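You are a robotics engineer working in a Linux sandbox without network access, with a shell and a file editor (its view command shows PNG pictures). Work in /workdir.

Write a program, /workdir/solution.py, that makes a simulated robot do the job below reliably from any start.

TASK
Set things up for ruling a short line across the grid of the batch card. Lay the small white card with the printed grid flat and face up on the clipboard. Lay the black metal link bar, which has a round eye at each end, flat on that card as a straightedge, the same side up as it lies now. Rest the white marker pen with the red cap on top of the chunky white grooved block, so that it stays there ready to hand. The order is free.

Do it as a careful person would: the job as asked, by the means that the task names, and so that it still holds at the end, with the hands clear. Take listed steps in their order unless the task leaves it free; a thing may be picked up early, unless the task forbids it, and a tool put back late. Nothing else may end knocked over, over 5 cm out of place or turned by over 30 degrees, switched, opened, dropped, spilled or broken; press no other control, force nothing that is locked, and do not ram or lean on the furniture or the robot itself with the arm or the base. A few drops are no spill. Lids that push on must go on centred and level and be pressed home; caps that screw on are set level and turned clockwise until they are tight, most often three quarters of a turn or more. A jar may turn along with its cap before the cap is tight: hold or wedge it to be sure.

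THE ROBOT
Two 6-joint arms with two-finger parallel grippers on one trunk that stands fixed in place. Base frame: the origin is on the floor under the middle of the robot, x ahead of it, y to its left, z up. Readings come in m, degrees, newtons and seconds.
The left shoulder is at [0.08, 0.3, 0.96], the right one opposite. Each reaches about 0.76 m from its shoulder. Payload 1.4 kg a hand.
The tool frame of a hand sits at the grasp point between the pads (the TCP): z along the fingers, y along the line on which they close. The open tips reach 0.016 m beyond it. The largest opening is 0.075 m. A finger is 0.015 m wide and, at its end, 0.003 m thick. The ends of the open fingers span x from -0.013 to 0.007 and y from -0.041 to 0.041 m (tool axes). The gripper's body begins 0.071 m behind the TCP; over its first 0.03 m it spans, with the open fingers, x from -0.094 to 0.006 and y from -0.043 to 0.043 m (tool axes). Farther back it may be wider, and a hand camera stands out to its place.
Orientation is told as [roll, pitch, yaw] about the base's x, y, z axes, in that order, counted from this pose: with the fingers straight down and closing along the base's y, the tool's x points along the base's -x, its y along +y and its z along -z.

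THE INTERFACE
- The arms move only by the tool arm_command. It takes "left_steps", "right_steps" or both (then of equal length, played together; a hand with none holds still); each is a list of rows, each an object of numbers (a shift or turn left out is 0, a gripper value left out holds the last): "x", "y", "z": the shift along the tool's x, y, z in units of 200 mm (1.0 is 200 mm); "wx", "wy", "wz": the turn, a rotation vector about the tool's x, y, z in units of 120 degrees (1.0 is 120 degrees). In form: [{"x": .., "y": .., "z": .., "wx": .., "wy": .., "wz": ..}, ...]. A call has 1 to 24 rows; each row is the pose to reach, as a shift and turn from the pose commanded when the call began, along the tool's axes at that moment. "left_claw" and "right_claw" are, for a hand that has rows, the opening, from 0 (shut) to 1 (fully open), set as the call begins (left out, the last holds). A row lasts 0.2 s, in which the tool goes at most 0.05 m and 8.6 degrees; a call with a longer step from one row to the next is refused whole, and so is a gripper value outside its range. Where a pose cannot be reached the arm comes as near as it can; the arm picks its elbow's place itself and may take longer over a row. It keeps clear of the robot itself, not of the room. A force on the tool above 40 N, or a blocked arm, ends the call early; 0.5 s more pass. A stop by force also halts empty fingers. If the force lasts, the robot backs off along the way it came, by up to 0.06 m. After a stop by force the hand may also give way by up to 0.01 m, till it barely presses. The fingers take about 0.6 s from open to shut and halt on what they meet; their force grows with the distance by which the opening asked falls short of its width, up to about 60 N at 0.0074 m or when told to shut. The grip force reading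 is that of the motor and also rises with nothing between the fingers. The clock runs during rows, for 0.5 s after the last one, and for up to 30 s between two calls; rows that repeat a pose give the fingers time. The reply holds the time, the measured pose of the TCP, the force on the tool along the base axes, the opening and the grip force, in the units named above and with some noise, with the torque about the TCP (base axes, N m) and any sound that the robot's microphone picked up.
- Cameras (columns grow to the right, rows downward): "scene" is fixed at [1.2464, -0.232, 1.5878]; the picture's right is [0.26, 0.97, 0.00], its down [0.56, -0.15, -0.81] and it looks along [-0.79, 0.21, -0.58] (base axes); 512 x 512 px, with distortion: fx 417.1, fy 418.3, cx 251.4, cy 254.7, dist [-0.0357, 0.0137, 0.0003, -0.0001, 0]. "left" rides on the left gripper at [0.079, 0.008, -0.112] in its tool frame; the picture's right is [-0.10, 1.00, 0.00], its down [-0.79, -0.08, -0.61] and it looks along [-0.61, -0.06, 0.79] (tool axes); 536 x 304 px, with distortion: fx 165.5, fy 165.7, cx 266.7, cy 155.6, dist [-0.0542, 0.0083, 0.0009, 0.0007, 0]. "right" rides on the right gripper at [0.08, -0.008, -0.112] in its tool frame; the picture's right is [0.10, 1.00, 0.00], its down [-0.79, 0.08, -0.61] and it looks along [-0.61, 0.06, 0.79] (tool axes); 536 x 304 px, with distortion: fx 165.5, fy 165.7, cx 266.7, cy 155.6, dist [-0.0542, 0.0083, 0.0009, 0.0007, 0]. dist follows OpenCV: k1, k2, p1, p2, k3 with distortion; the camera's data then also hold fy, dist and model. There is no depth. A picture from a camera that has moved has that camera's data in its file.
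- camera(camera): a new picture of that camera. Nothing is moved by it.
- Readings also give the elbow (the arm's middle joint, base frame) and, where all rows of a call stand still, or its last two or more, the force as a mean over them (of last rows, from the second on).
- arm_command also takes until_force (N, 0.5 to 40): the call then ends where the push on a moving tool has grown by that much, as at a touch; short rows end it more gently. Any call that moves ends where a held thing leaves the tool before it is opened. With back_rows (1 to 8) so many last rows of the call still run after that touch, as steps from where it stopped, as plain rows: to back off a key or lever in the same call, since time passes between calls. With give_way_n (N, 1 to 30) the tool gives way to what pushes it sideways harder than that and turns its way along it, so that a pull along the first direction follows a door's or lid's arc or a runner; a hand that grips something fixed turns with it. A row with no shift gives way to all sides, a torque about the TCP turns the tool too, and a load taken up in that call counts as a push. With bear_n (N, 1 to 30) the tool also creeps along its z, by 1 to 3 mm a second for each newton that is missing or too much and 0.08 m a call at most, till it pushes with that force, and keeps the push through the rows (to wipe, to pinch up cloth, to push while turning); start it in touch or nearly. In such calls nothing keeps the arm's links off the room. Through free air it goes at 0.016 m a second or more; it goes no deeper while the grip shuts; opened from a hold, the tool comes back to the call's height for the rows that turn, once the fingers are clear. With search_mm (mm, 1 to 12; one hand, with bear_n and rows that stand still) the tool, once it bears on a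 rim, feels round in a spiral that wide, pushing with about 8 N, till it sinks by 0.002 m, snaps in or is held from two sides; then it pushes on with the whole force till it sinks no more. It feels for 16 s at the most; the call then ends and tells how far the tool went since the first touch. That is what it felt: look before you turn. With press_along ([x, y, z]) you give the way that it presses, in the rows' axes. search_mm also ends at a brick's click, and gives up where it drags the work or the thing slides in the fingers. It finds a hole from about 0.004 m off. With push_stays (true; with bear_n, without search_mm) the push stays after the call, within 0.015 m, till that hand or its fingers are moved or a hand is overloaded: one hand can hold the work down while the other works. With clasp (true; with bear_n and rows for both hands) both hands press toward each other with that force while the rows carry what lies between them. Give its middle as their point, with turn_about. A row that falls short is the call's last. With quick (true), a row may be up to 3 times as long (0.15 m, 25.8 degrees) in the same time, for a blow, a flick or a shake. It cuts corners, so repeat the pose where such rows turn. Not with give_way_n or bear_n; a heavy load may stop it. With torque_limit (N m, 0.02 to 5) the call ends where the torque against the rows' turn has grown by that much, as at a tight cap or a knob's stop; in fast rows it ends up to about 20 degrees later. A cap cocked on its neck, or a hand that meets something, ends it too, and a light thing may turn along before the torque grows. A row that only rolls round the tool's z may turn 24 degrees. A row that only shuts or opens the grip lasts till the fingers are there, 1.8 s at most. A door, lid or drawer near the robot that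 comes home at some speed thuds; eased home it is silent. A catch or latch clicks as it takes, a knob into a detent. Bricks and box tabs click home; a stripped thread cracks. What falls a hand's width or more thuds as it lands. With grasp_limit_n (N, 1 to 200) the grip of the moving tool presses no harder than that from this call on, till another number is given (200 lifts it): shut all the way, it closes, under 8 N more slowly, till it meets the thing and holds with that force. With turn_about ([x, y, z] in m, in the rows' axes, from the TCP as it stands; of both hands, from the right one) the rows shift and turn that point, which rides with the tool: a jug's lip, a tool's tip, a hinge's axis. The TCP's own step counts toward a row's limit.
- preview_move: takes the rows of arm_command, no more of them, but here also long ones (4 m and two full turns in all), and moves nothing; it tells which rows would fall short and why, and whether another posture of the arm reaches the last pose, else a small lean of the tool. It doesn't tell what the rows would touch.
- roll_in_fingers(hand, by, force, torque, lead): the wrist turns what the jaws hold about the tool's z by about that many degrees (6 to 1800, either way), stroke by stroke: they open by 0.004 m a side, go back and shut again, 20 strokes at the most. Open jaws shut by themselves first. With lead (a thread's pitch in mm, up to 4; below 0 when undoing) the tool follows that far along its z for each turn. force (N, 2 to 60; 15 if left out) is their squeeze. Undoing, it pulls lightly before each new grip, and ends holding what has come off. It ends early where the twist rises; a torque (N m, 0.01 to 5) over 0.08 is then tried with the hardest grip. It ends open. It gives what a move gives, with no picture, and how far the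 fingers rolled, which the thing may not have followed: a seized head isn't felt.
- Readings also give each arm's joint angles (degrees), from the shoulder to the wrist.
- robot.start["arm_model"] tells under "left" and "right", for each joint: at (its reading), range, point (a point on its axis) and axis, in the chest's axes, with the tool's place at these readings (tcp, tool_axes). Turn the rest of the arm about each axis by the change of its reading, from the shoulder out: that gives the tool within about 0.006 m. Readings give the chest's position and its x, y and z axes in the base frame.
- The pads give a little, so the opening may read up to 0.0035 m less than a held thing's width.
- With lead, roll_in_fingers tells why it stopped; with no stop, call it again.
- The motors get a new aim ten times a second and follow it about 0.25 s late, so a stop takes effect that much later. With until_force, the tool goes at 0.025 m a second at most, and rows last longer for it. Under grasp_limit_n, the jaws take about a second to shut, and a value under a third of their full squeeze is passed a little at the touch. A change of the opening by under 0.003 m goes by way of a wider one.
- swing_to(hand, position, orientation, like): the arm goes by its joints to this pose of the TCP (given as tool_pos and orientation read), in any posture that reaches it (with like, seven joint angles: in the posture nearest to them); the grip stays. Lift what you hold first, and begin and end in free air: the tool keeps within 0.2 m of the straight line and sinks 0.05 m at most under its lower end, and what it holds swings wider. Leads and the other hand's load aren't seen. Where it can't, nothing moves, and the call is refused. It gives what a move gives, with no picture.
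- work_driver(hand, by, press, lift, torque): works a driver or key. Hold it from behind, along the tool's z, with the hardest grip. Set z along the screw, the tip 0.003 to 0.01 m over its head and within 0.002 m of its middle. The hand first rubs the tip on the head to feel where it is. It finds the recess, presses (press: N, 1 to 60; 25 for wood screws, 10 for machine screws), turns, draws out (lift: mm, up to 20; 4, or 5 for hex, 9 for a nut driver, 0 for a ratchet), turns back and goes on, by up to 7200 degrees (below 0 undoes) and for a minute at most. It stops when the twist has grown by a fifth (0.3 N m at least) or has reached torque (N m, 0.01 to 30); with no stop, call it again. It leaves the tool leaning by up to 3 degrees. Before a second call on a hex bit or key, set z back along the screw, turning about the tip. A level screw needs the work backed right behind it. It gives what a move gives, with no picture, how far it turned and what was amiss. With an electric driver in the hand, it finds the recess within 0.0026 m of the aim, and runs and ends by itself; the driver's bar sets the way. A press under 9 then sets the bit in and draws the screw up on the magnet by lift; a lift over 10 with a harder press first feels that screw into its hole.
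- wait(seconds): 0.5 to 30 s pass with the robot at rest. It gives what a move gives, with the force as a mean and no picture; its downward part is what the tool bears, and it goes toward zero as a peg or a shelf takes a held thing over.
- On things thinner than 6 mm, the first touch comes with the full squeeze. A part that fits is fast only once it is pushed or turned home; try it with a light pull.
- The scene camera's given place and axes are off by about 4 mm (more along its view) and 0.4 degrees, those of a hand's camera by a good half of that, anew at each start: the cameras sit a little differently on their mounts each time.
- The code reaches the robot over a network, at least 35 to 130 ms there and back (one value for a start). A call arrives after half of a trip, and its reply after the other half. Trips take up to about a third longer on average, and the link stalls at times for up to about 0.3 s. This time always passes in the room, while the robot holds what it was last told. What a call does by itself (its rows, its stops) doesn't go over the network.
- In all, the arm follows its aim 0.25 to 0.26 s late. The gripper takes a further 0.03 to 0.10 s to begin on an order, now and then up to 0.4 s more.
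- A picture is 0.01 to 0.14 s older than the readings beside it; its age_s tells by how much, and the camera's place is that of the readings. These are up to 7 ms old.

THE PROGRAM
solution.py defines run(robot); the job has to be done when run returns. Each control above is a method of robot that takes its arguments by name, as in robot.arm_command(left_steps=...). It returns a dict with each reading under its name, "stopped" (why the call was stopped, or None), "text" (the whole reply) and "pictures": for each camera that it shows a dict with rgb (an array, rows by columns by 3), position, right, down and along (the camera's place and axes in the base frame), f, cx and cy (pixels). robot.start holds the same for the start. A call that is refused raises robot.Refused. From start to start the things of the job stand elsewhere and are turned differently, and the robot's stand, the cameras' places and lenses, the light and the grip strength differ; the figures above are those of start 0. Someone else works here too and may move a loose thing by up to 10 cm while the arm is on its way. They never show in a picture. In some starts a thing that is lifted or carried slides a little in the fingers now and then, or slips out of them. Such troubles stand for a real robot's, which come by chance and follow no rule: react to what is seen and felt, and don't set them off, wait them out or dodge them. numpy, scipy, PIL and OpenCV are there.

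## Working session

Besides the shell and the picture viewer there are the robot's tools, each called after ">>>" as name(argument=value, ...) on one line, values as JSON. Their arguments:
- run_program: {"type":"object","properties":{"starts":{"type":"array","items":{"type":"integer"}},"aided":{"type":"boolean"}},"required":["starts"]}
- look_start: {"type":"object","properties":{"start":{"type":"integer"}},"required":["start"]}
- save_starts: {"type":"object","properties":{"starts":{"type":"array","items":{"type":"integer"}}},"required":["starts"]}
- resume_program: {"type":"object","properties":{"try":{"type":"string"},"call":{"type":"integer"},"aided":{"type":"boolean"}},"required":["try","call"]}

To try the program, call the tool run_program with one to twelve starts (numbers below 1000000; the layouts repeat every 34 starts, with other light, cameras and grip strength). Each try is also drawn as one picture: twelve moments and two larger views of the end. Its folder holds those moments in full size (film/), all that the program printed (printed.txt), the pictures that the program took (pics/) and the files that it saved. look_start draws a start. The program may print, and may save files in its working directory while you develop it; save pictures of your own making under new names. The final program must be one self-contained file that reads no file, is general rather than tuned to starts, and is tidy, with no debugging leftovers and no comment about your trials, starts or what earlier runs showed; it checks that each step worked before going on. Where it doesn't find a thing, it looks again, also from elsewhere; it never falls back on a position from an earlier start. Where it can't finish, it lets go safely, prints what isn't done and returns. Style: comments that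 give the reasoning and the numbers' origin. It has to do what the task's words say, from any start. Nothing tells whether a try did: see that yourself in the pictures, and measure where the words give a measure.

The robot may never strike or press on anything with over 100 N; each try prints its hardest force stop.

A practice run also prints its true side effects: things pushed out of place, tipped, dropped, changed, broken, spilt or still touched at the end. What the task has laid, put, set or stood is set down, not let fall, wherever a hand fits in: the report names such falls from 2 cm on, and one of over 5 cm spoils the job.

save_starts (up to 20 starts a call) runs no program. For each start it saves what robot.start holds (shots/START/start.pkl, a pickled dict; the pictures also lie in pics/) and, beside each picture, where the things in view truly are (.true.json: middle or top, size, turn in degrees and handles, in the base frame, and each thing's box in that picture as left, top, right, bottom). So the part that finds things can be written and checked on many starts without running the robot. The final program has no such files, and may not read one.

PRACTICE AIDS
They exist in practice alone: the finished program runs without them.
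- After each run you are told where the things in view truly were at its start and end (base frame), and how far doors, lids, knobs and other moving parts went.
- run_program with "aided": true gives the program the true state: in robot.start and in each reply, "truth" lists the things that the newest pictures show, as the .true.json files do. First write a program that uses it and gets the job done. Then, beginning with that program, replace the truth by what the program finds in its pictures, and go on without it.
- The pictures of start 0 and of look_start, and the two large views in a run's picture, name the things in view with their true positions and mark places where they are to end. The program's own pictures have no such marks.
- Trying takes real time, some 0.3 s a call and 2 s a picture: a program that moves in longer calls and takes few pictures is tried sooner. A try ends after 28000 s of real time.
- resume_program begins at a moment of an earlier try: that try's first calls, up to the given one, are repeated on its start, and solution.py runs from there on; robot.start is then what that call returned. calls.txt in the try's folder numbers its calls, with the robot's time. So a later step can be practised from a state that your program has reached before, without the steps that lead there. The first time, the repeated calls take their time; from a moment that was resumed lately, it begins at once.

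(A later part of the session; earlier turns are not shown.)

```bash
cd /workdir && wc -l src/*.py && cat src/a_geom.py src/b_shapes.py src/c_view.py
```

```text
  128 src/a_geom.py
  165 src/b_shapes.py
  132 src/c_view.py
  285 src/d_world.py
  162 src/e_arm.py
  268 src/f_job.py
   71 src/g_rods.py
  116 src/h_run.py
 1327 total
import cv2
import numpy as np
from scipy.ndimage import maximum_filter
from scipy.spatial.transform import Rotation

# ------------------------------------------------------------------------------------------
# Poses: 4 x 4 matrices, in metres and degrees. All helpers work on whole stacks of them.
# ------------------------------------------------------------------------------------------


def shift(x=0.0, y=0.0, z=0.0):
    x, y, z = np.broadcast_arrays(x, y, z)
    pose = np.tile(np.eye(4), x.shape + (1, 1))
    pose[..., :3, 3] = np.stack([x, y, z], -1)
    return pose


def turn(axis, degrees):
    angle = np.radians(degrees)
    i, j = {"x": (1, 2), "y": (2, 0), "z": (0, 1)}[axis]
    pose = np.tile(np.eye(4), angle.shape + (1, 1))
    pose[..., i, i] = pose[..., j, j] = np.cos(angle)
    pose[..., j, i], pose[..., i, j] = np.sin(angle), -np.sin(angle)
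    return pose


def spin(vector):
    """The turn by a rotation vector."""
    poses = np.tile(np.eye(4), (np.size(vector) // 3, 1, 1))
    poses[:, :3, :3] = Rotation.from_rotvec(np.reshape(vector, (-1, 3)), degrees=True).as_matrix()
    return poses.reshape(np.shape(vector)[:-1] + (4, 4))


def lying(x, y, z, yaw):
    return shift(x, y, z) @ turn("z", yaw)


def place(pose):
    return pose[..., :3, 3]


def yaw_of(pose):
    return np.degrees(np.arctan2(pose[..., 1, 0], pose[..., 0, 0]))


def apply(pose, points):
    return np.asarray(points) @ np.swapaxes(pose[..., :3, :3], -1, -2) + pose[..., None, :3, 3]


def difference(to, start):
    """Shift and rotation vector, both in base axes, that lead from one pose to another."""
    way, rotation = place(to) - place(start), to[..., :3, :3] @ np.swapaxes(start[..., :3, :3], -1, -2)
    vector = Rotation.from_matrix(rotation.reshape(-1, 3, 3)).as_rotvec(degrees=True)
    return np.concatenate([way, vector.reshape(way.shape)], -1)


def moved(pose, change):
    """The pose after such a difference: it turns about its own origin."""
    result = spin(change[..., 3:]) @ pose
    result[..., :3, 3] = place(pose) + change[..., :3]
    return result


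def apart(one, other):
    """How far apart two poses are; a degree counts as 1.5 mm, as at the end of a hand-sized thing."""
    return norm(difference(one, other) * np.repeat([1, 0.0015], 3), axis=-1)


def wrap(degrees, period=360):
    return (degrees + period / 2) % period - period / 2


def grid(*axes):
    """All combinations of the given values, one to a row."""
    return np.stack(np.meshgrid(*axes, indexing="ij"), -1).reshape(-1, len(axes)).astype(float)


inverse, norm = np.linalg.inv, np.linalg.norm

# ------------------------------------------------------------------------------------------
# The arm. Lengths and joint ranges are those of robot.start["arm_model"].
# ------------------------------------------------------------------------------------------

DOWN = turn("y", 180)                # the tool at orientation [0, 0, 0]
ARM_FOOT = {"left": (0.06, 0.3, 0.96), "right": (0.06, -0.3, 0.96)}    # on the first axis
SHOULDER, UPPER_ARM, FOREARM, WRIST = 0.02, 0.264, 0.2522, 0.074
ELBOW_STRAIGHT = 13.76               # the elbow's reading when the arm is stretched
WRIST_TO_TCP = (0.044, 0.0, 0.1663)
JOINT_LIMITS = np.array([175, 88, 88, 118])      # elbow and the three wrist joints


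def joints(hand, pose):
    """The six joint angles for a tool pose, and the reach that the arm has to spare there."""
    wrist = place(pose) - pose[..., :3, :3] @ WRIST_TO_TCP - ARM_FOOT[hand]
    swivel = np.arctan2(wrist[..., 1], wrist[..., 0])
    in_plane = turn("z", -np.degrees(swivel)) @ pose
    pitch = np.arctan2(in_plane[..., 0, 2], in_plane[..., 2, 2]) % (2 * np.pi)
    side = np.arcsin(np.clip(in_plane[..., 1, 2], -1, 1))
    rest = turn("y", 180 - np.degrees(pitch)) @ in_plane
    roll = np.arctan2(rest[..., 0, 1], -rest[..., 0, 0])
    out = np.hypot(wrist[..., 0], wrist[..., 1]) - SHOULDER - WRIST * np.sin(pitch)
    up = wrist[..., 2] - WRIST * np.cos(pitch)
    span = np.hypot(out, up)
    bend = np.arccos(np.clip((span**2 - UPPER_ARM**2 - FOREARM**2) / (2 * UPPER_ARM * FOREARM), -1, 1))
    lift = np.arctan2(out, up) - np.arctan2(FOREARM * np.sin(bend), UPPER_ARM + FOREARM * np.cos(bend))
    elbow = bend + np.radians(ELBOW_STRAIGHT)
    angles = np.stack([swivel, lift, elbow, pitch - lift - elbow, side, roll], -1)
    return np.degrees(angles), UPPER_ARM + FOREARM - span


def tool_pose(hand, angles):
    swivel, lift, elbow, pitch, side, roll = np.moveaxis(angles, -1, 0)
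    return (shift(*ARM_FOOT[hand]) @ turn("z", swivel) @ shift(x=SHOULDER)
            @ turn("y", lift) @ shift(z=UPPER_ARM)
            @ turn("y", elbow - ELBOW_STRAIGHT) @ shift(z=FOREARM)
            @ turn("y", pitch + ELBOW_STRAIGHT) @ shift(z=WRIST)
            @ turn("x", -side) @ turn("z", roll) @ shift(*WRIST_TO_TCP))


def pointing(heading, tilt, roll=0.0):
    """Fingers tilted from straight down toward a heading, then rolled about themselves."""
    return turn("z", heading) @ turn("y", -np.asarray(tilt)) @ DOWN @ turn("z", roll)


def read_pose(reply, hand):
    roll, pitch, yaw = reply[hand + "_orientation"]
    return shift(*reply[hand + "_tool_pos"]) @ turn("z", yaw) @ turn("y", pitch) @ turn("x", roll) @ DOWN


# ------------------------------------------------------------------------------------------
# What the things look like. Sizes are in mm, measured on rectified pictures, in each thing's
# own frame: origin under its middle, x along its length, z up.
# ------------------------------------------------------------------------------------------

LIGHT, RED, INK = range(3)           # the layers that View makes of a picture


def line(a, b, spacing=10.0):
    """Evenly spread points between two ends."""
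    a, b = np.array(a, float), np.array(b, float)
    count = max(1, round(norm(b - a) / spacing))
    return a + np.outer((np.arange(count) + 0.5) / count, b - a)


def rectangle(x0, x1, y0, y1, z):
    return [(x0, y0, z), (x1, y0, z), (x1, y1, z), (x0, y1, z), (x0, y0, z)]


def arc(x, radius, z, first=0, last=360, y=0):
    angles = np.radians(np.linspace(first, last, round((last - first) / 36) + 1))
    return [(x + radius * np.cos(a), y + radius * np.sin(a), z) for a in angles]


class Shape:
    """Edges, and pairs of point sets that differ in one layer of the picture."""

    def __init__(self, radius, edge_share=0.5, knob=()):
        self.radius, self.edge_share = radius / 1000, edge_share
        self.knob = np.float32(knob) / 1000      # a ball (x, y, z, radius) that hides lower parts
        self.edges = np.zeros((0, 10), np.float32)
        self.contrasts = []

    def edge(self, corners, sign, layer=LIGHT, spacing=10.0, round_by=0.0, half_height=0.0):
        """An outline, anticlockwise. sign: +1 if the layer is higher inside, -1 if lower, 0 if
        either. For a rod (round_by) or an upright wall (half_height) give the middle line:
        where the outline is seen then depends on the viewpoint."""
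        for a, b in zip(corners, corners[1:]):
            along = np.subtract(b, a) / norm(np.subtract(b, a))
            rows = [[*point / 1000, *along, round_by / 1000, half_height / 1000, sign, layer]
                    for point in line(a, b, spacing)]
            self.edges = np.vstack([self.edges, np.float32(rows)])

    def contrast(self, layer, high, low, full, ratio=1, broad=True):
        """The layer is higher at the high points than ratio times at the low ones; full is the
        difference that counts in full. Broad contrasts show even from a few mm off."""
        self.contrasts.append((layer, np.float32(high) / 1000, np.float32(low) / 1000, full, ratio, broad))

    def past_knob(self, points, poses):
        """1 for each point that the knob leaves in sight of a camera at the origin, else 0."""
        if not len(self.knob):
            return np.ones(len(points), np.float32)
        rays, knob = apply(poses, points), apply(poses, self.knob[None, :3])
        share = np.minimum((rays * knob).sum(-1, keepdims=True) / (rays * rays).sum(-1, keepdims=True), 1)
        return np.float32((norm(rays * share - knob, axis=-1) > self.knob[3]) | (points[:, 2] > self.knob[2]))


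def bench_shape():
    """The origin is the front left corner of the top. The red tag and the black sensor box
    give a hold along the front edge, which looks the same everywhere."""
    shape = Shape(600)
    for y0, y1 in ((0, -420), (-590, -1100)):
        shape.edge([(0, y0, 0), (0, y1, 0)], +1, spacing=14)
        shape.edge([(0, y0, -38.6), (0, y1, -38.6)], 0, spacing=35)
    shape.edge([(500, 0, 0), (0, 0, 0)], +1, spacing=18)
    tag = [(15, 1), (-10, 1), (-30, -10), (-45, -27)]
    shape.edge([(x, -426, z) for x, z in tag], +1, RED, spacing=7)
    shape.edge([(x, -585, z) for x, z in tag[::-1]], +1, RED, spacing=7)
    shape.edge(rectangle(167, 211, -767, -723, 7), -1, spacing=14, half_height=7)
    for inside, outside in ((-436, -416), (-575, -595)):
        shape.contrast(RED, grid([-12, -4], inside, 0), grid([-12, -4], outside, 0), 0.4)
    shape.contrast(LIGHT, grid(8, [-30, -90, -330, -400, -620, -700, -800], 0),
                   grid(-6, [-30, -90, -330, -400, -620, -700, -800], 0), 0.6)
    return shape


def clipboard_shape():
    """An A4 sheet in a dark border, with the clip at +y and the print on the -x half."""
    shape = Shape(170)
    shape.edge(rectangle(-105.5, 105.5, -148.7, 148.7, 4), +1, spacing=13)
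    for side in (-1, 1):
        shape.contrast(LIGHT, grid(side * 99, [-120, 0, 120], 4), grid(side * 110, [-120, 0, 120], 4), 0.8)
    shape.contrast(LIGHT, grid([-80, 80], [-139, 139], 4), grid([-80, 80], [-152, 156], 4), 0.8)
    rows = range(-110, 110, 11)
    shape.contrast(INK, grid(range(-85, -25, 6), rows, 4), grid(range(15, 50, 6), rows, 4), 0.04, broad=False)
    shape.contrast(INK, grid(range(-45, 46, 6), range(120, 141, 5), 8), grid(range(-45, 46, 6), range(-138, -119, 5), 4),
                   0.1, broad=False)
    return shape


def block_shape():
    """Two end pieces with two screws each; between them, past the cross grooves, a low lane
    on the -y side and two steps on the +y side."""
    shape = Shape(110)
    for x0, x1, y0, z in ((56, 109, -40, 58), (-109, -56, -40, 58), (-41, 41, -3.5, 65), (-18.5, 18.5, 12, 71)):
        shape.edge(rectangle(x0, x1, y0, 40, z), 0, spacing=12)
    shape.edge([(-41, -40, 57), (41, -40, 57)], 0, spacing=12)
    for x, y in grid([-95.3, 95.3], [-26, 26]):
        shape.edge(arc(x, 4, 58, y=y)[::2], -1)
        shape.contrast(INK, [(x, y, 58)], [(x, y / 2.5, 58), (x * 0.82, y, 58), (x * 0.8, 0, 58)], 0.2, ratio=2)
    return shape


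def card_shape():
    """The heading tells the card from other paper; its edges hardly show on the clipboard."""
    shape = Shape(55, edge_share=0.3)
    shape.edge(rectangle(-63.5, 63.5, -38, 38, 1.5), +1)
    letters = [[(-39, 17), (-39, 26.4), (-32, 26), (-32, 22), (-38, 21.7), (-31, 20.5), (-31.5, 17.3), (-39, 17)],
               [(-27.7, 16), (-23, 27), (-18.3, 16)], [(-26, 19.5), (-20, 19.5)],
               [(-17.5, 26.4), (-8.3, 26.4)], [(-13, 26), (-13, 16)],
               [(3, 24.5), (-1.3, 26.6), (-5, 25), (-6, 21.6), (-5, 18.2), (-1.3, 16.7), (3, 18.8)],
               [(6.9, 16), (6.9, 27)], [(14.8, 16), (14.8, 27)], [(7, 21.7), (14.8, 21.7)],
               [(28.3, 16), (28.3, 27), (22.8, 19), (30.5, 19)], [(37.6, 16), (37.6, 27), (32.1, 19), (39.8, 19)]]
    strokes = np.vstack([line((*a, 1.5), (*b, 1.5), 2.5) for path in letters for a, b in zip(path, path[1:])])
    band = grid(np.arange(-43, 43.1, 1.5), [13.5, 17, 20, 23, 26, 29.5], 1.5)
    gaps = band[norm(band[:, None] - strokes, axis=2).min(1) > 2.4]
    margin = np.vstack([grid([-30, 0, 30], [33.5, 4, -13, -31], 1.5), grid([-51, 51], [21.5, -13], 1.5)])
    rules = np.array([8.4, 0, -8.4, -16.8, -25.2])
    for xs in ([-36, -30, -23], [-13, -5, 7, 13], [27, 32, 37]):
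        shape.contrast(INK, grid(xs, 21.5, 1.5), margin, 0.08, ratio=2.5)
    for x0, x1 in ((-45, -17), (-17, 12), (12, 45)):
        shape.contrast(INK, *[p[(p[:, 0] >= x0) & (p[:, 0] < x1)] for p in (strokes, gaps)], 0.2, broad=False)
    shape.contrast(INK, grid(range(-50, 51, 20), rules, 1.5), grid(range(-50, 51, 20), rules - 4.2, 1.5),
                   0.04, broad=False)
    return shape


def link_shape():
    """The pale bush stands out of the big eye at +x, on the side that has to stay up."""
    shape = Shape(55, knob=(43, 0, 20.5, 12.5))
    outline = arc(-48.5, 11.2, 7, 50, 310) + [(27, -10.7, 7)] + arc(43, 16.4, 7, -135, 135)
    shape.edge(outline + [(-38, 7.7, 7)], -1, spacing=7, half_height=6.7)
    for x, wall, top, ring, hole in ((43, 16, 25.3, 12, 4.8), (-48.5, 11, 14, 8.5, 3.8)):
        shape.edge([(x, 0, 1), (x, 0, 13), (x, 0, 1)], -1, spacing=6, round_by=wall)
        shape.edge(arc(x, ring, top), +1)
        shape.edge(arc(x, hole, top)[::2], -1)
    shank, eye = grid([-26, -14, -2, 10], 0, 12), arc(43, 14.5, 5)[1:]
    for side in (-1, 1):
        shape.contrast(LIGHT, grid([-32, -18, -4, 10], side * 24, 8), shank, 0.8)
    shape.contrast(LIGHT, arc(43, 8, 25.3)[1::2], np.vstack([shank, eye]), 1.0)
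    shape.contrast(LIGHT, arc(-48.5, 28, 7, 126, 234), shank, 0.8)
    return shape


def marker_shape():
    """A white barrel between the red cap at +x and a red plug."""
    shape = Shape(60)
    for x0, x1, radius, sign, layer, spacing in ((22, 62, 9.2, +1, RED, 5), (-67, -60, 8.2, +1, RED, 4),
                                                 (-58, 18, 8.2, 0, LIGHT, 10)):
        shape.edge([(x0, 0, 9), (x1, 0, 9), (x0, 0, 9)], sign, layer, spacing, round_by=radius)
    for x, z, radius, way in ((21, 17, 0, -1), (-60, 17, 0, 1), (57.5, 9, 10.5, 1), (-59, 9, 10.5, -1)):
        shape.edge([(x, -4 * way, z), (x, 4 * way, z)], +1, RED, spacing=2.5, round_by=radius)
    cap, barrel = grid([32, 44, 56], 0, 14), grid([-46, -36, -6, 6], 0, 14)
    for side in (-1, 1):
        shape.contrast(RED, cap, cap + (0, side * 22, -3), 0.4)
    shape.contrast(RED, cap, np.vstack([barrel[2:], [(95, 0, 9)]]), 0.4)
    shape.contrast(RED, [(-64, 0, 15)], [(-46, 0, 14), (-64, 21, 11), (-64, -21, 11)], 0.25)
    shape.contrast(LIGHT, barrel, cap, 0.5)
    return shape


SHAPES = {"bench": bench_shape(), "clipboard": clipboard_shape(), "block": block_shape(),
          "card": card_shape(), "link": link_shape(), "marker": marker_shape()}


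# ------------------------------------------------------------------------------------------
# Pictures
# ------------------------------------------------------------------------------------------


class View:
    """One picture. Poses given to its methods are in the camera's frame (right, down, along)."""

    def __init__(self, picture):
        self.lens = [float(picture[key]) for key in ("f", "fy", "cx", "cy")]
        self.distortion = [float(value) for value in picture["dist"][:4]]
        self.told = np.eye(4)                    # the camera's pose as the robot reports it
        self.told[:3] = np.transpose([picture[key] for key in ("right", "down", "along", "position")])
        self.pose = self.told                    # and as World has corrected it
        rgb = cv2.GaussianBlur(np.float32(picture["rgb"]), (0, 0), 0.6)
        red, green, blue = cv2.split(rgb)
        # Ratios make all three layers the same in sun and shade. Blue is left out of the
        # lightness, so that the bench's blue rim is dark against its top.
        light = np.log((red + green) / 2 + 15)
        redness = np.clip((red - np.maximum(green, blue)) / (red + 25), 0, 1)
        ink = np.minimum(cv2.morphologyEx(light, cv2.MORPH_BLACKHAT, np.ones((11, 11))), 0.7)
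        self.layers = [light, redness, ink]
        self.soft_layers = [cv2.GaussianBlur(layer, (0, 0), 1.2) for layer in self.layers]
        self.slopes = cv2.merge([cv2.Sobel(layer, -1, *order) / 8
                                 for layer in (light, redness) for order in ((1, 0), (0, 1))])
        self.soft_slopes = 2 * cv2.GaussianBlur(self.slopes, (0, 0), 2.5)
        self.clear = np.zeros(light.shape, np.float32)       # 1 where nothing known is in the way
        self.clear[3:-3, 3:-3] = 1

    def pixels(self, points):
        (fx, fy, cx, cy), (k1, k2, p1, p2) = self.lens, self.distortion
        depth = np.maximum(points[..., 2], 1e-3)
        x, y = points[..., 0] / depth, points[..., 1] / depth
        r2 = np.minimum(x * x + y * y, 5)        # beyond the picture's corners the model fails
        gain = 1 + r2 * (k1 + k2 * r2) + 2 * (p1 * y + p2 * x)
        return np.stack([fx * (x * gain + p2 * r2) + cx, fy * (y * gain + p1 * r2) + cy], -1).clip(-3e3, 3e3)

    @staticmethod
    def sample(image, pixels):
        spots = np.float32(pixels).reshape(-1, pixels.shape[-2], 2)
        return cv2.remap(image, spots, None, cv2.INTER_LINEAR).reshape(pixels.shape[:-1] + image.shape[2:])

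    def without(self, points, clear):
        """A mask, less what a convex body covers."""
        points = points[points[:, 2] > 0.4 * norm(points[:, :2], axis=1)]
        if not len(points):
            return clear
        hull = cv2.convexHull(np.int32(self.pixels(points)))
        return cv2.polylines(cv2.fillConvexPoly(clear.copy(), hull, 0), [hull], True, 0, 4)

    def outline(self, edges, poses):
        """Where the edge points are seen, and their outward normals in the picture."""
        poses = np.float32(poses)
        points, up = apply(poses, edges[:, :3]), poses[..., None, :3, 2]
        normals = np.cross(points, edges[:, 3:6] @ np.swapaxes(poses[..., :3, :3], -1, -2))
        normals /= norm(normals, axis=-1, keepdims=True) + 1e-9
        points += normals * edges[:, 6:7] + up * edges[:, 7:8] * np.sign((normals * up).sum(-1, keepdims=True))
        return self.pixels(points), normals[..., :2] / (norm(normals[..., :2], axis=-1, keepdims=True) + 1e-9)

    def inward_slope(self, edges, pixels, normals, soft=False):
        """The rise of each edge's layer per pixel toward the inside, and the square of its whole slope."""
        slopes = self.sample(self.soft_slopes if soft else self.slopes, pixels)
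        across, down = (np.where(edges[:, 9] == RED, slopes[..., 2 + i], slopes[..., i]) for i in (0, 1))
        return -across * normals[..., 0] - down * normals[..., 1], across * across + down * down + 1e-9

    def edge_strength(self, edges, pixels, normals, soft=False):
        """0 to 1 for each point: is there an edge of the right kind and direction?"""
        inward, whole = self.inward_slope(edges, pixels, normals, soft)
        inward = np.where(edges[:, 8] == 0, abs(inward), np.maximum(inward * edges[:, 8], 0))
        # 3 % a pixel is about twice the grain; the power halves the score at 24 degrees off.
        return inward / (inward + 0.03) * np.square(np.square(inward * inward / whole))

    def score(self, shape, poses, clear, stage):
        """How well a shape fits at each pose, up to 1. Stage 0 tests only the broad contrasts,
        stage 1 everything in the softened picture, stage 2 everything in the sharp one.
        What is hidden counts as a poor fit, but not as evidence against."""
        hidden, poses, terms = 0.25, np.float32(poses), []
        for layer, high, low, full, ratio, broad in shape.contrasts:
            if broad or stage:
                means, scatter, shown = [], 0, 1
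                for points in (high, low):
                    pixels = self.pixels(apply(poses, points))
                    seen = self.sample(clear, pixels) * shape.past_knob(points, poses)
                    values = self.sample((self.layers if stage == 2 else self.soft_layers)[layer], pixels)
                    shares = seen / (seen.sum(-1, keepdims=True) + 1e-6)
                    means.append((values * shares).sum(-1))
                    scatter += np.sqrt((np.square(values - means[-1][:, None]) * shares).sum(-1))
                    shown = np.minimum(shown, 2.5 * seen.mean(-1))
                # In clutter the points of one set differ as much as the two sets do.
                term = np.tanh(1.5 * (means[0] - ratio * means[1]) / np.hypot(full, (0.6, 1, 1.3)[stage] * scatter))
                terms.append(shown * term + (1 - shown) * hidden)
        # A geometric mean, so that one failed test outweighs several passed by chance.
        contrast = np.exp(np.log(np.maximum(terms, 0) + 0.1 + 0.07 * np.minimum(terms, 0)).mean(0)) - 0.1
        if not stage:
            return contrast
        pixels, normals = self.outline(shape.edges, poses)
        seen = self.sample(clear, pixels)
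        edges = self.edge_strength(shape.edges, pixels, normals, stage == 1) * seen + (1 - seen) * hidden
        counted = shape.past_knob(shape.edges[:, :3], poses)
        return shape.edge_share * (edges * counted).sum(-1) / counted.sum(-1) + (1 - shape.edge_share) * contrast

    def search(self, shape, pose_at, low, high, clear):
        """The best (score, pose in the base frame) among pose_at(*shifts, angle) with arguments
        from low to high. The peaks of a 6 mm grid are climbed in ever finer steps."""
        to_camera = inverse(self.pose)
        mm = np.array([0.001] * (len(low) - 1) + [np.degrees(0.0013 / shape.radius)])

        def rate(spots, stage):
            flat = spots.reshape(-1, len(mm))
            parts = [self.score(shape, to_camera @ pose_at(*flat[i:i + 4000].T), clear, stage)
                     for i in range(0, len(flat), 4000)]
            return np.concatenate(parts).reshape(spots.shape[:-1])

        axes = [np.linspace(a, b, round((b - a) / step) + 1) for a, b, step in zip(low, high, 6 * mm)]
        spots = np.stack(np.meshgrid(*axes), -1)
        few = spots[..., 0].size < 2000          # then the costly test can be afforded at once
        scores = rate(spots, int(few))
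        peaks = few | (scores == maximum_filter(scores, 3, mode="nearest"))
        spots, scores = spots[peaks], scores[peaks]
        steps = grid(*np.outer(mm, [0, -1, 1]))
        rounds = ([(20, 3, 1), (10, 2, 1), (8, 1.5, 2)] if few else
                  [(300, 3, 0), (60, 3, 1), (30, 3, 1), (15, 2, 1), (15, 1.5, 2)])
        for keep, step, stage in rounds + [(6, 1.5, 2), (4, 1, 2), (3, 1, 2), (2, 0.5, 2)]:
            spots = spots[np.argsort(-scores)[:keep]]
            if keep in (30, 15):                 # most shapes fit nearly as well end for end
                spots = np.vstack([spots, spots[:3] + np.append(0 * mm[1:], 180)])
            trials = spots[:, None] + steps * step
            rated = rate(trials, stage)
            spots, scores = trials[np.arange(len(trials)), rated.argmax(1)], rated.max(1)
        return scores.max(), pose_at(*spots[scores.argmax(), :, None])[0]
```

```bash
cd /workdir && cat src/d_world.py src/e_arm.py
```

```text
# ------------------------------------------------------------------------------------------
# Where everything is
# ------------------------------------------------------------------------------------------

BENCH_TOP = 0.9
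PAPER_TOP, CARD_TOP, BLOCK_TOP = 0.904, 0.9055, 0.958
HALF_SIZE = {"clipboard": (0.114, 0.16), "block": (0.109, 0.04), "card": (0.0635, 0.038),
             "link": (0.0595, 0.016), "marker": (0.0675, 0.01)}
HEIGHT = {"link": 0.026, "marker": 0.018}
GOOD_FIT = {"bench": 0.45, "clipboard": 0.6, "block": 0.68, "card": 0.58, "link": 0.7, "marker": 0.66}
# Parts that hide a thing or look like it, as boxes in their landmark's frame.
PARTS = {"block": ("block", (-0.107, -0.038, 0.012), (0.107, 0.038, 0.058)),
         "clip": ("clipboard", (-0.048, 0.122, 0.006), (0.048, 0.152, 0.018)),
         "sensor": ("bench", (0.169, -0.765, 0.005), (0.209, -0.725, 0.02)),
         "tag": ("bench", (-0.045, -0.585, -0.01), (0.012, -0.426, 0)),
         "rim": ("bench", (0, -0.3, -0.039), (0, 0, -0.008)),
         "coil": ("bench", (0.28, -0.7, 0), (0.6, -0.25, 0))}
IGNORED = {"block": [], "clipboard": ["block"], "card": ["block", "clip", "tag", "sensor", "coil"],
           "link": ["block", "clip", "sensor", "rim", "coil"], "marker": ["block", "tag"]}
# The stretches of the bench, from its left end, that are searched one by one, and the one in
# which each thing is kept.
STRETCHES = [(-0.16, 0.006), (-0.3, -0.14), (-0.6, -0.28), (-0.86, -0.58)]
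USUAL_STRETCH = {"link": 0, "marker": 0, "block": 1, "clipboard": 2, "card": 3}
# What belongs to the bench, as boxes measured from its front left corner.
FURNITURE = [((0, -1.6, -0.04), (0.8, 0, 0)),                    # the top
             ((0.06, 0.084, -0.04), (0.8, 0.8, 0)),              # the next bench
             ((-0.02, 0.088, -0.9), (0.11, 0.16, 1.0)),          # the post with its pipe and hook
             ((-0.05, -0.585, -0.045), (0.018, -0.426, 0)),      # the red tag
             ((0.045, -1.2, 0), (0.4, -0.84, 0.2)),              # the clamping fixture
             ((0.16, -0.85, 0.1), (0.24, -0.81, 0.17)),          # its swing stop
             ((0.167, -0.767, 0), (0.211, -0.723, 0.022)),       # the sensor box
             ((0.28, -0.7, 0), (0.8, -0.2, 0.04))]               # the coil of cable


def body(name):
    """Points all over the box that holds the link or the marker."""
    x, y = HALF_SIZE[name]
    return grid(np.linspace(-x, x, 7), [-y, y], [0, HEIGHT[name]])


def finger_corners(width):
    """The two fingers, in tool axes: pyramids with flat inner faces, as the hand cameras show."""
    finger = np.array([(0.007, 0, 0.016), (0.007, 0.003, 0.016), (-0.01, 0, 0.01), (-0.07, 0, -0.06),
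                       (0.009, 0, -0.062), (0.009, 0.022, -0.062), (-0.02, 0.022, -0.08)])
    return [(finger + (0, width / 2, 0)) * (1, side, 1) for side in (-1, 1)]


class World:
    """A Kalman filter over the three large things and the errors of cameras and arms.

    The hands are several degrees from where they are read, which would be centimetres on the
    bench. So each picture is first fitted to the edges of bench, clipboard and block. An arm's
    error is modelled as a turn of the hand about its TCP, a shift of the whole arm, small joint
    offsets, a shift of the camera on its mount, and a remainder (play, sag) that holds only
    near the posture in which it was seen."""

    SIZE = 57
    SLOTS = {"bench": slice(0, 3), "clipboard": slice(3, 6), "block": slice(6, 9),
             "scene": slice(9, 15), "left": slice(15, 36), "right": slice(36, SIZE)}
    TURN, SHIFT, JOINTS, MOUNT, REST = slice(0, 3), slice(3, 6), slice(6, 12), slice(12, 15), slice(15, 21)
    REMAINDER = np.array([0.0025] * 3 + [0.4] * 3)
    FIRST_SIGHT = np.array([0.008, 0.008, 1.0])

    def __init__(self, robot):
        self.robot = robot
        self.state = np.zeros(self.SIZE)
        arm = [3.0] * 3 + [0.003] * 3 + [0.5] * 6 + [0.002] * 3 + list(self.REMAINDER)    # the robot's stated errors
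        self.spread = np.diag(np.square([0.0] * 9 + [0.005] * 3 + [0.4] * 3 + arm * 2))
        self.mounts = {hand: inverse(read_pose(robot.start, hand)) @ View(robot.start["pictures"][hand]).told
                       for hand in ARM_FOOT}
        self.reply = robot.start                 # the newest readings
        self.last_look = {}                      # hand: its read pose at its last picture
        self.things = {}                         # name: pose, as last seen
        self.loads = {}                          # hand: corners of what it holds, in tool axes
        self.random = np.random.default_rng(0)

    def nearness(self, hand, reading):
        """How much of the remainder still holds: it fades over 15 cm or 50 degrees."""
        change = difference(reading, self.last_look.get(hand, reading))
        return np.exp(-norm(change[..., :3], axis=-1) / 0.15 - norm(change[..., 3:], axis=-1) / 50)[..., None]

    def error(self, hand, reading, state):
        """What has to be added to a read pose to get the true one."""
        own, angles = state[..., self.SLOTS[hand]], joints(hand, reading)[0]
        turned = (reading[..., :3, :3] @ own[..., self.TURN, None])[..., 0]
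        return (np.concatenate(np.broadcast_arrays(own[..., self.SHIFT], turned), -1)
                + difference(tool_pose(hand, angles + own[..., self.JOINTS]), tool_pose(hand, angles))
                + own[..., self.REST] * self.nearness(hand, reading))

    def true_pose(self, hand, reading):
        return moved(reading, self.error(hand, reading, self.state))

    def reading_for(self, hand, pose):
        return moved(pose, self.error(hand, pose, -self.state))

    def landmark_pose(self, name, state):
        x, y, yaw = np.moveaxis(state[..., self.SLOTS[name]], -1, 0)
        return lying(x, y, BENCH_TOP, yaw)

    def note(self, name, pose):
        """Record a thing; a landmark starts afresh in the filter."""
        self.things[name] = pose
        if name in self.SLOTS:
            slot = self.SLOTS[name]
            self.state[slot] = *place(pose)[:2], yaw_of(pose)
            self.spread[slot, :] = self.spread[:, slot] = 0
            self.spread[slot, slot] = np.diag(self.FIRST_SIGHT**2)

    def look(self, camera):
        """A new picture with its corrected pose."""
        if camera != "scene":                    # the hand sways for a second after a move
            self.reply = self.robot.wait(seconds=1.0)
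        view, slot = View(self.robot.camera(camera=camera)["pictures"][camera]), self.SLOTS[camera]
        if camera == "scene":
            def camera_pose(state):
                return moved(view.told, state[..., slot])
        else:
            mount = self.mounts[camera]
            reading = view.told @ inverse(mount)
            palm = [(x, side * y, z) for side in (-1, 1)
                    for x, y, z in ((0.008, 0.046, -0.058), (-0.02, 0.06, -0.085), (-0.05, 0.06, -0.12))]
            for part in finger_corners(self.reply[camera + "_width"]) + [palm]:
                view.clear = view.without(apply(inverse(mount), part), view.clear)
            keep, noise = np.ones(self.SIZE), np.zeros(self.SIZE)
            keep[slot][self.REST] = 0.9 * self.nearness(camera, reading)
            noise[slot][self.REST] = self.REMAINDER * np.sqrt(1 - keep[slot][self.REST]**2)
            noise[slot][self.TURN] = 0.1
            noise[3:9] = [0.0004, 0.0004, 0.1] * 2                   # loose things may creep
            self.state *= keep
            self.spread = self.spread * np.outer(keep, keep) + np.diag(noise**2)
            self.last_look[camera] = reading

            def camera_pose(state):
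                tool = moved(reading, self.error(camera, reading, state))
                return tool @ shift(*np.moveaxis(state[..., slot][..., self.MOUNT], -1, 0)) @ mount
        clear = view.clear
        if camera in self.loads:
            view.clear = view.without(apply(inverse(mount), self.loads[camera]), clear)
        view.fit = self.register(view, camera_pose) if "bench" in self.things else 0.0
        view.pose, view.clear = camera_pose(self.state), clear
        return view

    def unhidden(self, view, camera_pose, parts=("block",)):
        """The clear part of a picture, less where these parts of the landmarks are."""
        clear = view.clear
        for name, low, high in (PARTS[part] for part in parts):
            if name in self.things:
                clear = view.without(apply(inverse(camera_pose) @ self.things[name], grid(*np.linspace(low, high, 5).T)), clear)
        return clear

    def register(self, view, camera_pose):
        """Update the filter from the landmarks' edges. Returns the share of them that fit."""
        names = [name for name in self.SLOTS if name in self.things]
        edges = np.vstack([SHAPES[name].edges for name in names])
        on_block = np.concatenate([[name == "block"] * len(SHAPES[name].edges) for name in names])

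        def outline(state):
            to_camera = inverse(camera_pose(state))
            parts = [view.outline(SHAPES[name].edges, to_camera @ self.landmark_pose(name, state)) for name in names]
            return [np.concatenate(part, -2) for part in zip(*parts)]

        def slopes(state, normals):
            nudges = np.diag(np.sqrt(np.diag(self.spread)) * 0.1 + 1e-9)
            pixels = outline(np.vstack([state, state + nudges]))[0]
            return ((pixels[1:] - pixels[0]) * normals).sum(-1).T / np.diag(nudges)

        def settle(state):
            """Pull the outline onto the nearest fitting edges, with a shrinking catch range."""
            for step, catch in enumerate((8, 5, 4, 3, 2.5, 2)):
                pixels, normals = outline(state)
                if step % 3 == 0:
                    slope, past_block = slopes(state, normals), self.unhidden(view, camera_pose(state))
                offsets = np.arange(-catch - 0.5, catch + 0.6, 0.5)
                probes = pixels + offsets[:, None, None] * normals
                seen = worth * np.where(on_block, view.sample(view.clear, pixels), view.sample(past_block, pixels))
                strength = view.edge_strength(edges, probes, normals) * view.sample(view.clear, probes)
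                steepness = abs(view.inward_slope(edges, probes, normals)[0])
                strength *= steepness == maximum_filter(steepness, (3, 1))
                strength = strength[1:-1] * np.exp(-(offsets[1:-1, None] / catch)**2)
                gaps, found = offsets[1 + strength.argmax(0)], strength.max(0) * seen
                wanted = gaps + slope @ (state - self.state)
                for _ in range(2):
                    # Neighbouring points share their errors, so each counts as 1.4 pixels of noise.
                    weights = 0.5 * found / (1 + (gaps / (0.4 * catch))**2)**2
                    spread = np.linalg.solve(np.eye(self.SIZE) + self.spread @ (slope.T * weights) @ slope, self.spread)
                    change = spread @ (slope.T * weights) @ wanted
                    gaps = wanted - slope @ change
                state = self.state + change
            surprise = change @ (slope.T * weights) @ gaps           # squared, in standard deviations
            return found.sum() - 0.2 * seen.sum() - surprise / 4, found.sum() / (seen.sum() + 5), state, spread

        # Distant points crowd into few pixels and tell less.
        gaps = norm(np.diff(outline(self.state)[0], axis=0), axis=1)
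        worth = np.minimum(np.minimum(np.r_[gaps, 6], np.r_[6, gaps]) / 6, 1)
        guesses = self.random.multivariate_normal(self.state, self.spread, 2500, check_valid="ignore")
        pixels, normals = outline(guesses)
        merit = ((view.edge_strength(edges, pixels, normals, True) - 0.2) * view.sample(view.clear, pixels)) @ worth
        starts = [self.state, *guesses[np.argsort(-merit)[:9]]]
        _, fit, state, spread = max(map(settle, starts), key=lambda result: result[0])
        if fit > 0.35:                           # chance matches reach about 0.25
            self.state, self.spread = state, (spread + spread.T) / 2
            self.things.update({name: self.landmark_pose(name, state) for name in names})
        return fit

    def obstacles(self, but=()):
        """Boxes (pose, low corner, high corner) that the hands keep clear of, the bench's top first."""
        bench = self.things["bench"]
        boxes = [(bench, low, high) for low, high in FURNITURE]
        for name, top in HEIGHT.items():
            if name in self.things and name not in but:
                x, y = HALF_SIZE[name]
                boxes.append((self.things[name], (-x, -y, 0), (x, y, top)))
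        if "block" in self.things and "block" not in but:
            boxes += [(self.things["block"], (-0.109, -0.04, 0), (0.109, 0.04, 0.058)),
                      (self.things["block"], (-0.041, 0, 0), (0.041, 0.04, 0.071))]
        if "clipboard" in self.things:
            boxes.append((self.things["clipboard"], (-0.052, 0.115, 0), (0.052, 0.16, 0.019)))      # its clip
        return boxes

    def local(self, name, points):
        """Points of the base frame in a thing's own."""
        return apply(inverse(self.things[name]), points)

    def surface(self, x, y):
        """The height of the bench, or of the clipboard where that lies."""
        points = self.local("clipboard", np.stack([x, y, 0 * x], -1))
        return np.where((abs(points[..., :2]) < HALF_SIZE["clipboard"]).all(-1), PAPER_TOP, BENCH_TOP)

    def spot_held(self, view, hand, name, grip):
        """How far the held thing sits from its planned place in the fingers, along its own length.
        It may also have tipped about the line between the pads, 10 mm beyond the TCP."""
        tool = view.pose @ inverse(self.mounts[hand])
        pads = tool @ shift(z=0.01)
        score, pose = view.search(SHAPES[name], lambda x, y, z, tip: pads @ turn("y", tip) @ inverse(grip @ shift(z=0.01)) @ shift(x, y, z),
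                                  (-0.03, 0, -0.006, -32), (0.03, 0, 0.006, 32), view.clear)
        print("      held", name, round(score, 2), place(grip @ shift(z=0.01) - inverse(pose) @ pads) * 1000, np.degrees(np.arcsin(pose[2, 0])).round())  #DBG
        if score < GOOD_FIT[name] - 0.2:
            return 0.0
        self.loads[hand] = apply(inverse(tool) @ pose, body(name))
        return place(grip @ shift(z=0.01) - inverse(pose) @ pads)[0]

    def spot(self, view, name, within=0.13):
        """Seek a thing in a picture, up to so far from where it is believed to be (None: all over
        the bench), and record it. False if it isn't seen."""
        corner, pose = place(self.things["bench"])[:2], self.things.get(name)
        clear = self.unhidden(view, view.pose, IGNORED[name])
        surface = self.surface if name not in self.SLOTS else lambda x, y: BENCH_TOP

        def search(middle, half, height, yaws=(0, 355)):
            low = np.clip(middle - half, corner + (-0.01, -0.9), corner + (0.32, 0))
            high = np.clip(middle + half, corner + (0.01, -0.89), corner + (0.33, 0.006))
            return view.search(SHAPES[name], lambda x, y, yaw: lying(x, y, height(x, y), yaw), (*low, yaws[0]),
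                               (*high, yaws[1]), view.clear if np.max(height(*middle[:, None])) > 0.93 else clear)

        def results():
            """The likeliest places first, each with an allowance: where a thing is expected,
            part of it will do; where it has no business, it has to show clearly."""
            if pose is not None:
                yield *search(place(pose)[:2], 0.012, lambda x, y: place(pose)[2], yaw_of(pose) + np.array([-7, 7])), 0.15
                if within != 0:
                    yield *search(place(pose)[:2], within or 0.13, surface), 0.0
            if pose is None or within is None:
                for index in np.argsort(abs(np.arange(len(STRETCHES)) - USUAL_STRETCH[name])):
                    right, left = STRETCHES[index]
                    yield (*search(corner + (0.16, (left + right) / 2), (0.16, (left - right) / 2), surface),
                           0.0 if index == USUAL_STRETCH[name] else -0.06)
                if name in ("link", "marker"):
                    yield *search(place(self.things["block"])[:2], (0.1, 0.03), lambda x, y: BLOCK_TOP), -0.06

        best, found = 0.0, None
        self.tried = []  #DBG
        for score, candidate, allowance in results():
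            self.tried.append((score, candidate))  #DBG
            if score > max(GOOD_FIT[name] - allowance, best + 0.03):
                best, found = score, candidate
            if best > GOOD_FIT[name] + 0.05:
                break
        self.last_score = (best, found) if best else self.tried[0]  #DBG
        if found is None:
            return False
        # The filter knows a landmark better than one picture does, unless it has been moved.
        if pose is None or name not in self.SLOTS or apart(found, pose) > 0.008:
            self.note(name, found)
        return True

# ------------------------------------------------------------------------------------------
# Moving an arm
# ------------------------------------------------------------------------------------------

FULL_OPENING = 0.075
STEADY_REACH = 0.02                  # with less reach to spare the arm begins to wobble


def finger_points(width):
    """Points along the fingers' outer edges, in tool axes."""
    return np.vstack([np.linspace(finger[1], finger[base], 6)
                      for finger in finger_corners(width) for base in (3, 5)])


# The rest of the hand as balls (x, y, z, radius) in tool axes: body, camera, wrist.
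HAND_BALLS = np.vstack([grid([-0.004, -0.044, -0.084], [-0.038, 0, 0.038], [-0.08, -0.1], 0.01),
                        grid(0.079, [-0.016, 0.016], -0.112, 0.02),
                        grid(-0.044, 0, [-0.13, -0.17, -0.21], 0.042)])


def clearance(poses, points, boxes, radii=0.0):
    """For each pose, the least distance from the points that ride with it to the boxes."""
    least = np.full(poses.shape[:-2], np.inf)
    for pose, low, high in boxes:
        local = apply(np.float32(inverse(pose) @ poses), np.float32(points))
        outside = np.maximum(np.float32(low) - local, local - np.float32(high))
        distance = norm(np.maximum(outside, 0), axis=-1) + np.minimum(outside.max(-1), 0)
        least = np.minimum(least, (distance - radii).min(-1))
    return least


def fine_way(poses):
    """The straight lines from each pose to the next, in steps of 3 mm or 2 degrees."""
    way = [poses[0]]
    for start, end in zip(poses, poses[1:]):
        count = int(apart(end, start) / 0.003) + 1
        way.extend(moved(start, np.outer(np.arange(1, count + 1) / count, difference(end, start))))
    return np.array(way)


class Arm:
    """Takes true poses, and turns them into commands for the soft, slightly miscalibrated arm."""

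    def __init__(self, world, hand):
        self.world, self.hand = world, hand
        self.command = self.reading              # rows count from the last commanded pose

    @property
    def reading(self):
        return read_pose(self.world.reply, self.hand)

    @property
    def pose(self):
        return self.world.true_pose(self.hand, self.reading)

    @property
    def width(self):
        return self.world.reply[self.hand + "_width"]

    def reach(self, poses):
        """Reach to spare at these poses in m, below 0 if they cannot be reached, be it by the arm
        as it is or as its controller takes it to be. A degree from a joint's limit counts as 2 mm."""
        angles, spare = joints(self.hand, np.stack([poses, self.world.reading_for(self.hand, poses)]))
        return np.minimum(spare, (JOINT_LIMITS - abs(angles[..., 2:])).min(-1) / 500).min(0)

    def raised(self, pose, by):
        """The pose lifted, and drawn toward the shoulder as far as the reach up there demands."""
        inward = np.subtract(ARM_FOOT[self.hand], place(pose))[:2]
        poses = shift(*np.outer(inward / norm(inward), np.arange(0, 0.2, 0.002)), by) @ pose
        spare = joints(self.hand, np.stack([poses, self.world.reading_for(self.hand, poses)]))[1].min(0)
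        return poses[np.argmax(np.minimum(spare, min(0.006 + by / 5, STEADY_REACH)))]

    def play(self, commands, opening=None, **options):
        """Send commanded poses as rows, 24 to a call. False if a call was cut short."""
        if opening is not None:
            options[self.hand + "_claw"] = float(np.clip(opening / FULL_OPENING, 0, 1))
        for first in range(0, len(commands), 24):
            part = np.array(commands[first:first + 24])
            rows = difference(inverse(self.command) @ part, np.eye(4)) / np.repeat([0.2, 120], 3)
            options[self.hand + "_steps"] = [dict(zip(("x", "y", "z", "wx", "wy", "wz"), row)) for row in rows.tolist()]
            self.world.reply = self.world.robot.arm_command(**options)
            if self.world.reply["stopped"]:
                # The reply tells where a stop leaves the command: at the tool, or beside it on the way.
                way = fine_way([self.command, *part])
                at_tool = "the measured one" in self.world.reply["text"]
                self.command = self.reading if at_tool else way[apart(way, self.reading).argmin()]
                return False
            self.command = part[-1]
        return True

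    def follow(self, commands, step, **options):
        """Through these commanded poses at up to step metres a row, starting and ending gently."""
        way = fine_way([self.command, *commands])
        changes, angles = difference(way[1:], way[:-1]), joints(self.hand, way)[0]
        # Near full stretch a few mm are many degrees at the elbow, and what the joints are off
        # from their readings changes fast. The hand strays by centimetres if that is hurried.
        offsets = joints(self.hand, self.world.true_pose(self.hand, way))[0] - angles
        rows = np.cumsum(np.max([norm(changes[:, :3], axis=1) / step, norm(changes[:, 3:], axis=1) / min(8.0, 500 * step),
                                 abs(np.diff(angles[:, 2])) / 8, abs(np.diff(offsets, axis=0)).max(1) / 0.8], 0) + 1e-9)
        count = int(rows[-1]) + 1
        speeds = np.convolve(np.ones(count), np.ones(min(count, 5)))         # the arm sways once in five rows
        reached = np.interp(np.cumsum(speeds) / speeds.sum() * rows[-1], np.r_[0, rows], np.arange(len(way)))
        index = np.minimum(reached.astype(int), len(changes) - 1)
        return self.play(moved(way[index], changes[index] * (reached - index)[:, None]), **options)

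    def move(self, *poses, step=0.03, **options):
        """Through these poses on straight lines; friction leaves the hand up to a centimetre off."""
        return self.follow(self.world.reading_for(self.hand, np.array(poses)), step, **options)

    def nudge(self, *poses, step=0.01, **options):
        """Like move, but keeps the lead that the command has over the hand, so it ends closer."""
        lead = np.clip(difference(self.command, self.reading), *np.outer([-1, 1], np.repeat([0.025, 7], 3)))
        return self.follow(moved(self.world.reading_for(self.hand, np.array(poses)), lead), step, **options)

    def settle(self, pose, height_within=0.008):
        """Close in on a pose. Friction leaves a dead band of 8 mm in height but of only 2 mm
        across, so the height is left alone unless it matters."""
        for _ in range(4):
            miss = difference(pose, self.pose)
            miss[2] *= abs(miss[2]) > height_within
            miss[3:] *= norm(miss[3:]) > 1.5
            if norm(miss) < 0.002:
                break
            self.nudge(moved(self.pose, miss))

    def grip(self, opening, **options):
        self.play([self.command] * 4, opening, **options)

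    def travel(self, goal, but=(), **options):
        """Up, across and down, as low as leaves 2.5 cm of room: a load that slips then falls least.
        The way across is straight in the joints, so all of it can be reached."""
        boxes, ways = self.world.obstacles(but), []
        points = np.vstack([finger_points(self.width), finger_points(options.get("opening", self.width)),
                            *self.world.loads.get(self.hand, [])])
        for height in BENCH_TOP + np.arange(0.04, 0.18, 0.015):
            ends = np.array([self.raised(pose, max(0, height - place(pose)[2])) for pose in (self.pose, goal)])
            angles = joints(self.hand, self.world.reading_for(self.hand, ends))[0]
            way = self.world.true_pose(self.hand, tool_pose(self.hand, np.linspace(*angles, 24)))
            room = min(clearance(way, points, boxes).min(),
                       clearance(way, HAND_BALLS[:, :3], boxes, HAND_BALLS[:, 3]).min())
            ways.append((min(room, 0.025) - height / 100, way))
        return self.move(*max(ways, key=lambda option: option[0])[1], goal, step=0.04, **options)

    def touch_down(self, pose):
        """Lower the hand to this pose and on, till the command is past the dead band and the hand
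        sinks no more. At 0.5 N a mm that presses with about 3 N, less than the force readings
        could show. Returns how far above the pose the hand came to rest."""
        lead = difference(self.command, self.reading) * (1, 1, 0, 0, 0, 0)
        self.follow([moved(self.world.reading_for(self.hand, pose), lead)], 0.008)
        for _ in range(9):
            before = self.pose
            miss = np.clip(difference(pose, before), -0.003, 0.003)
            self.follow([shift(miss[0] / 2, miss[1] / 2, -0.005) @ self.command], 0.01)
            if difference(before, self.pose)[2] < 0.0015 and difference(self.reading, self.command)[2] > 0.012:
                break
        return difference(self.pose, pose)[2]

    def ease_off(self):
        """Take the push off whatever the hand rests on, without moving it."""
        self.follow([self.reading], 0.01)
```

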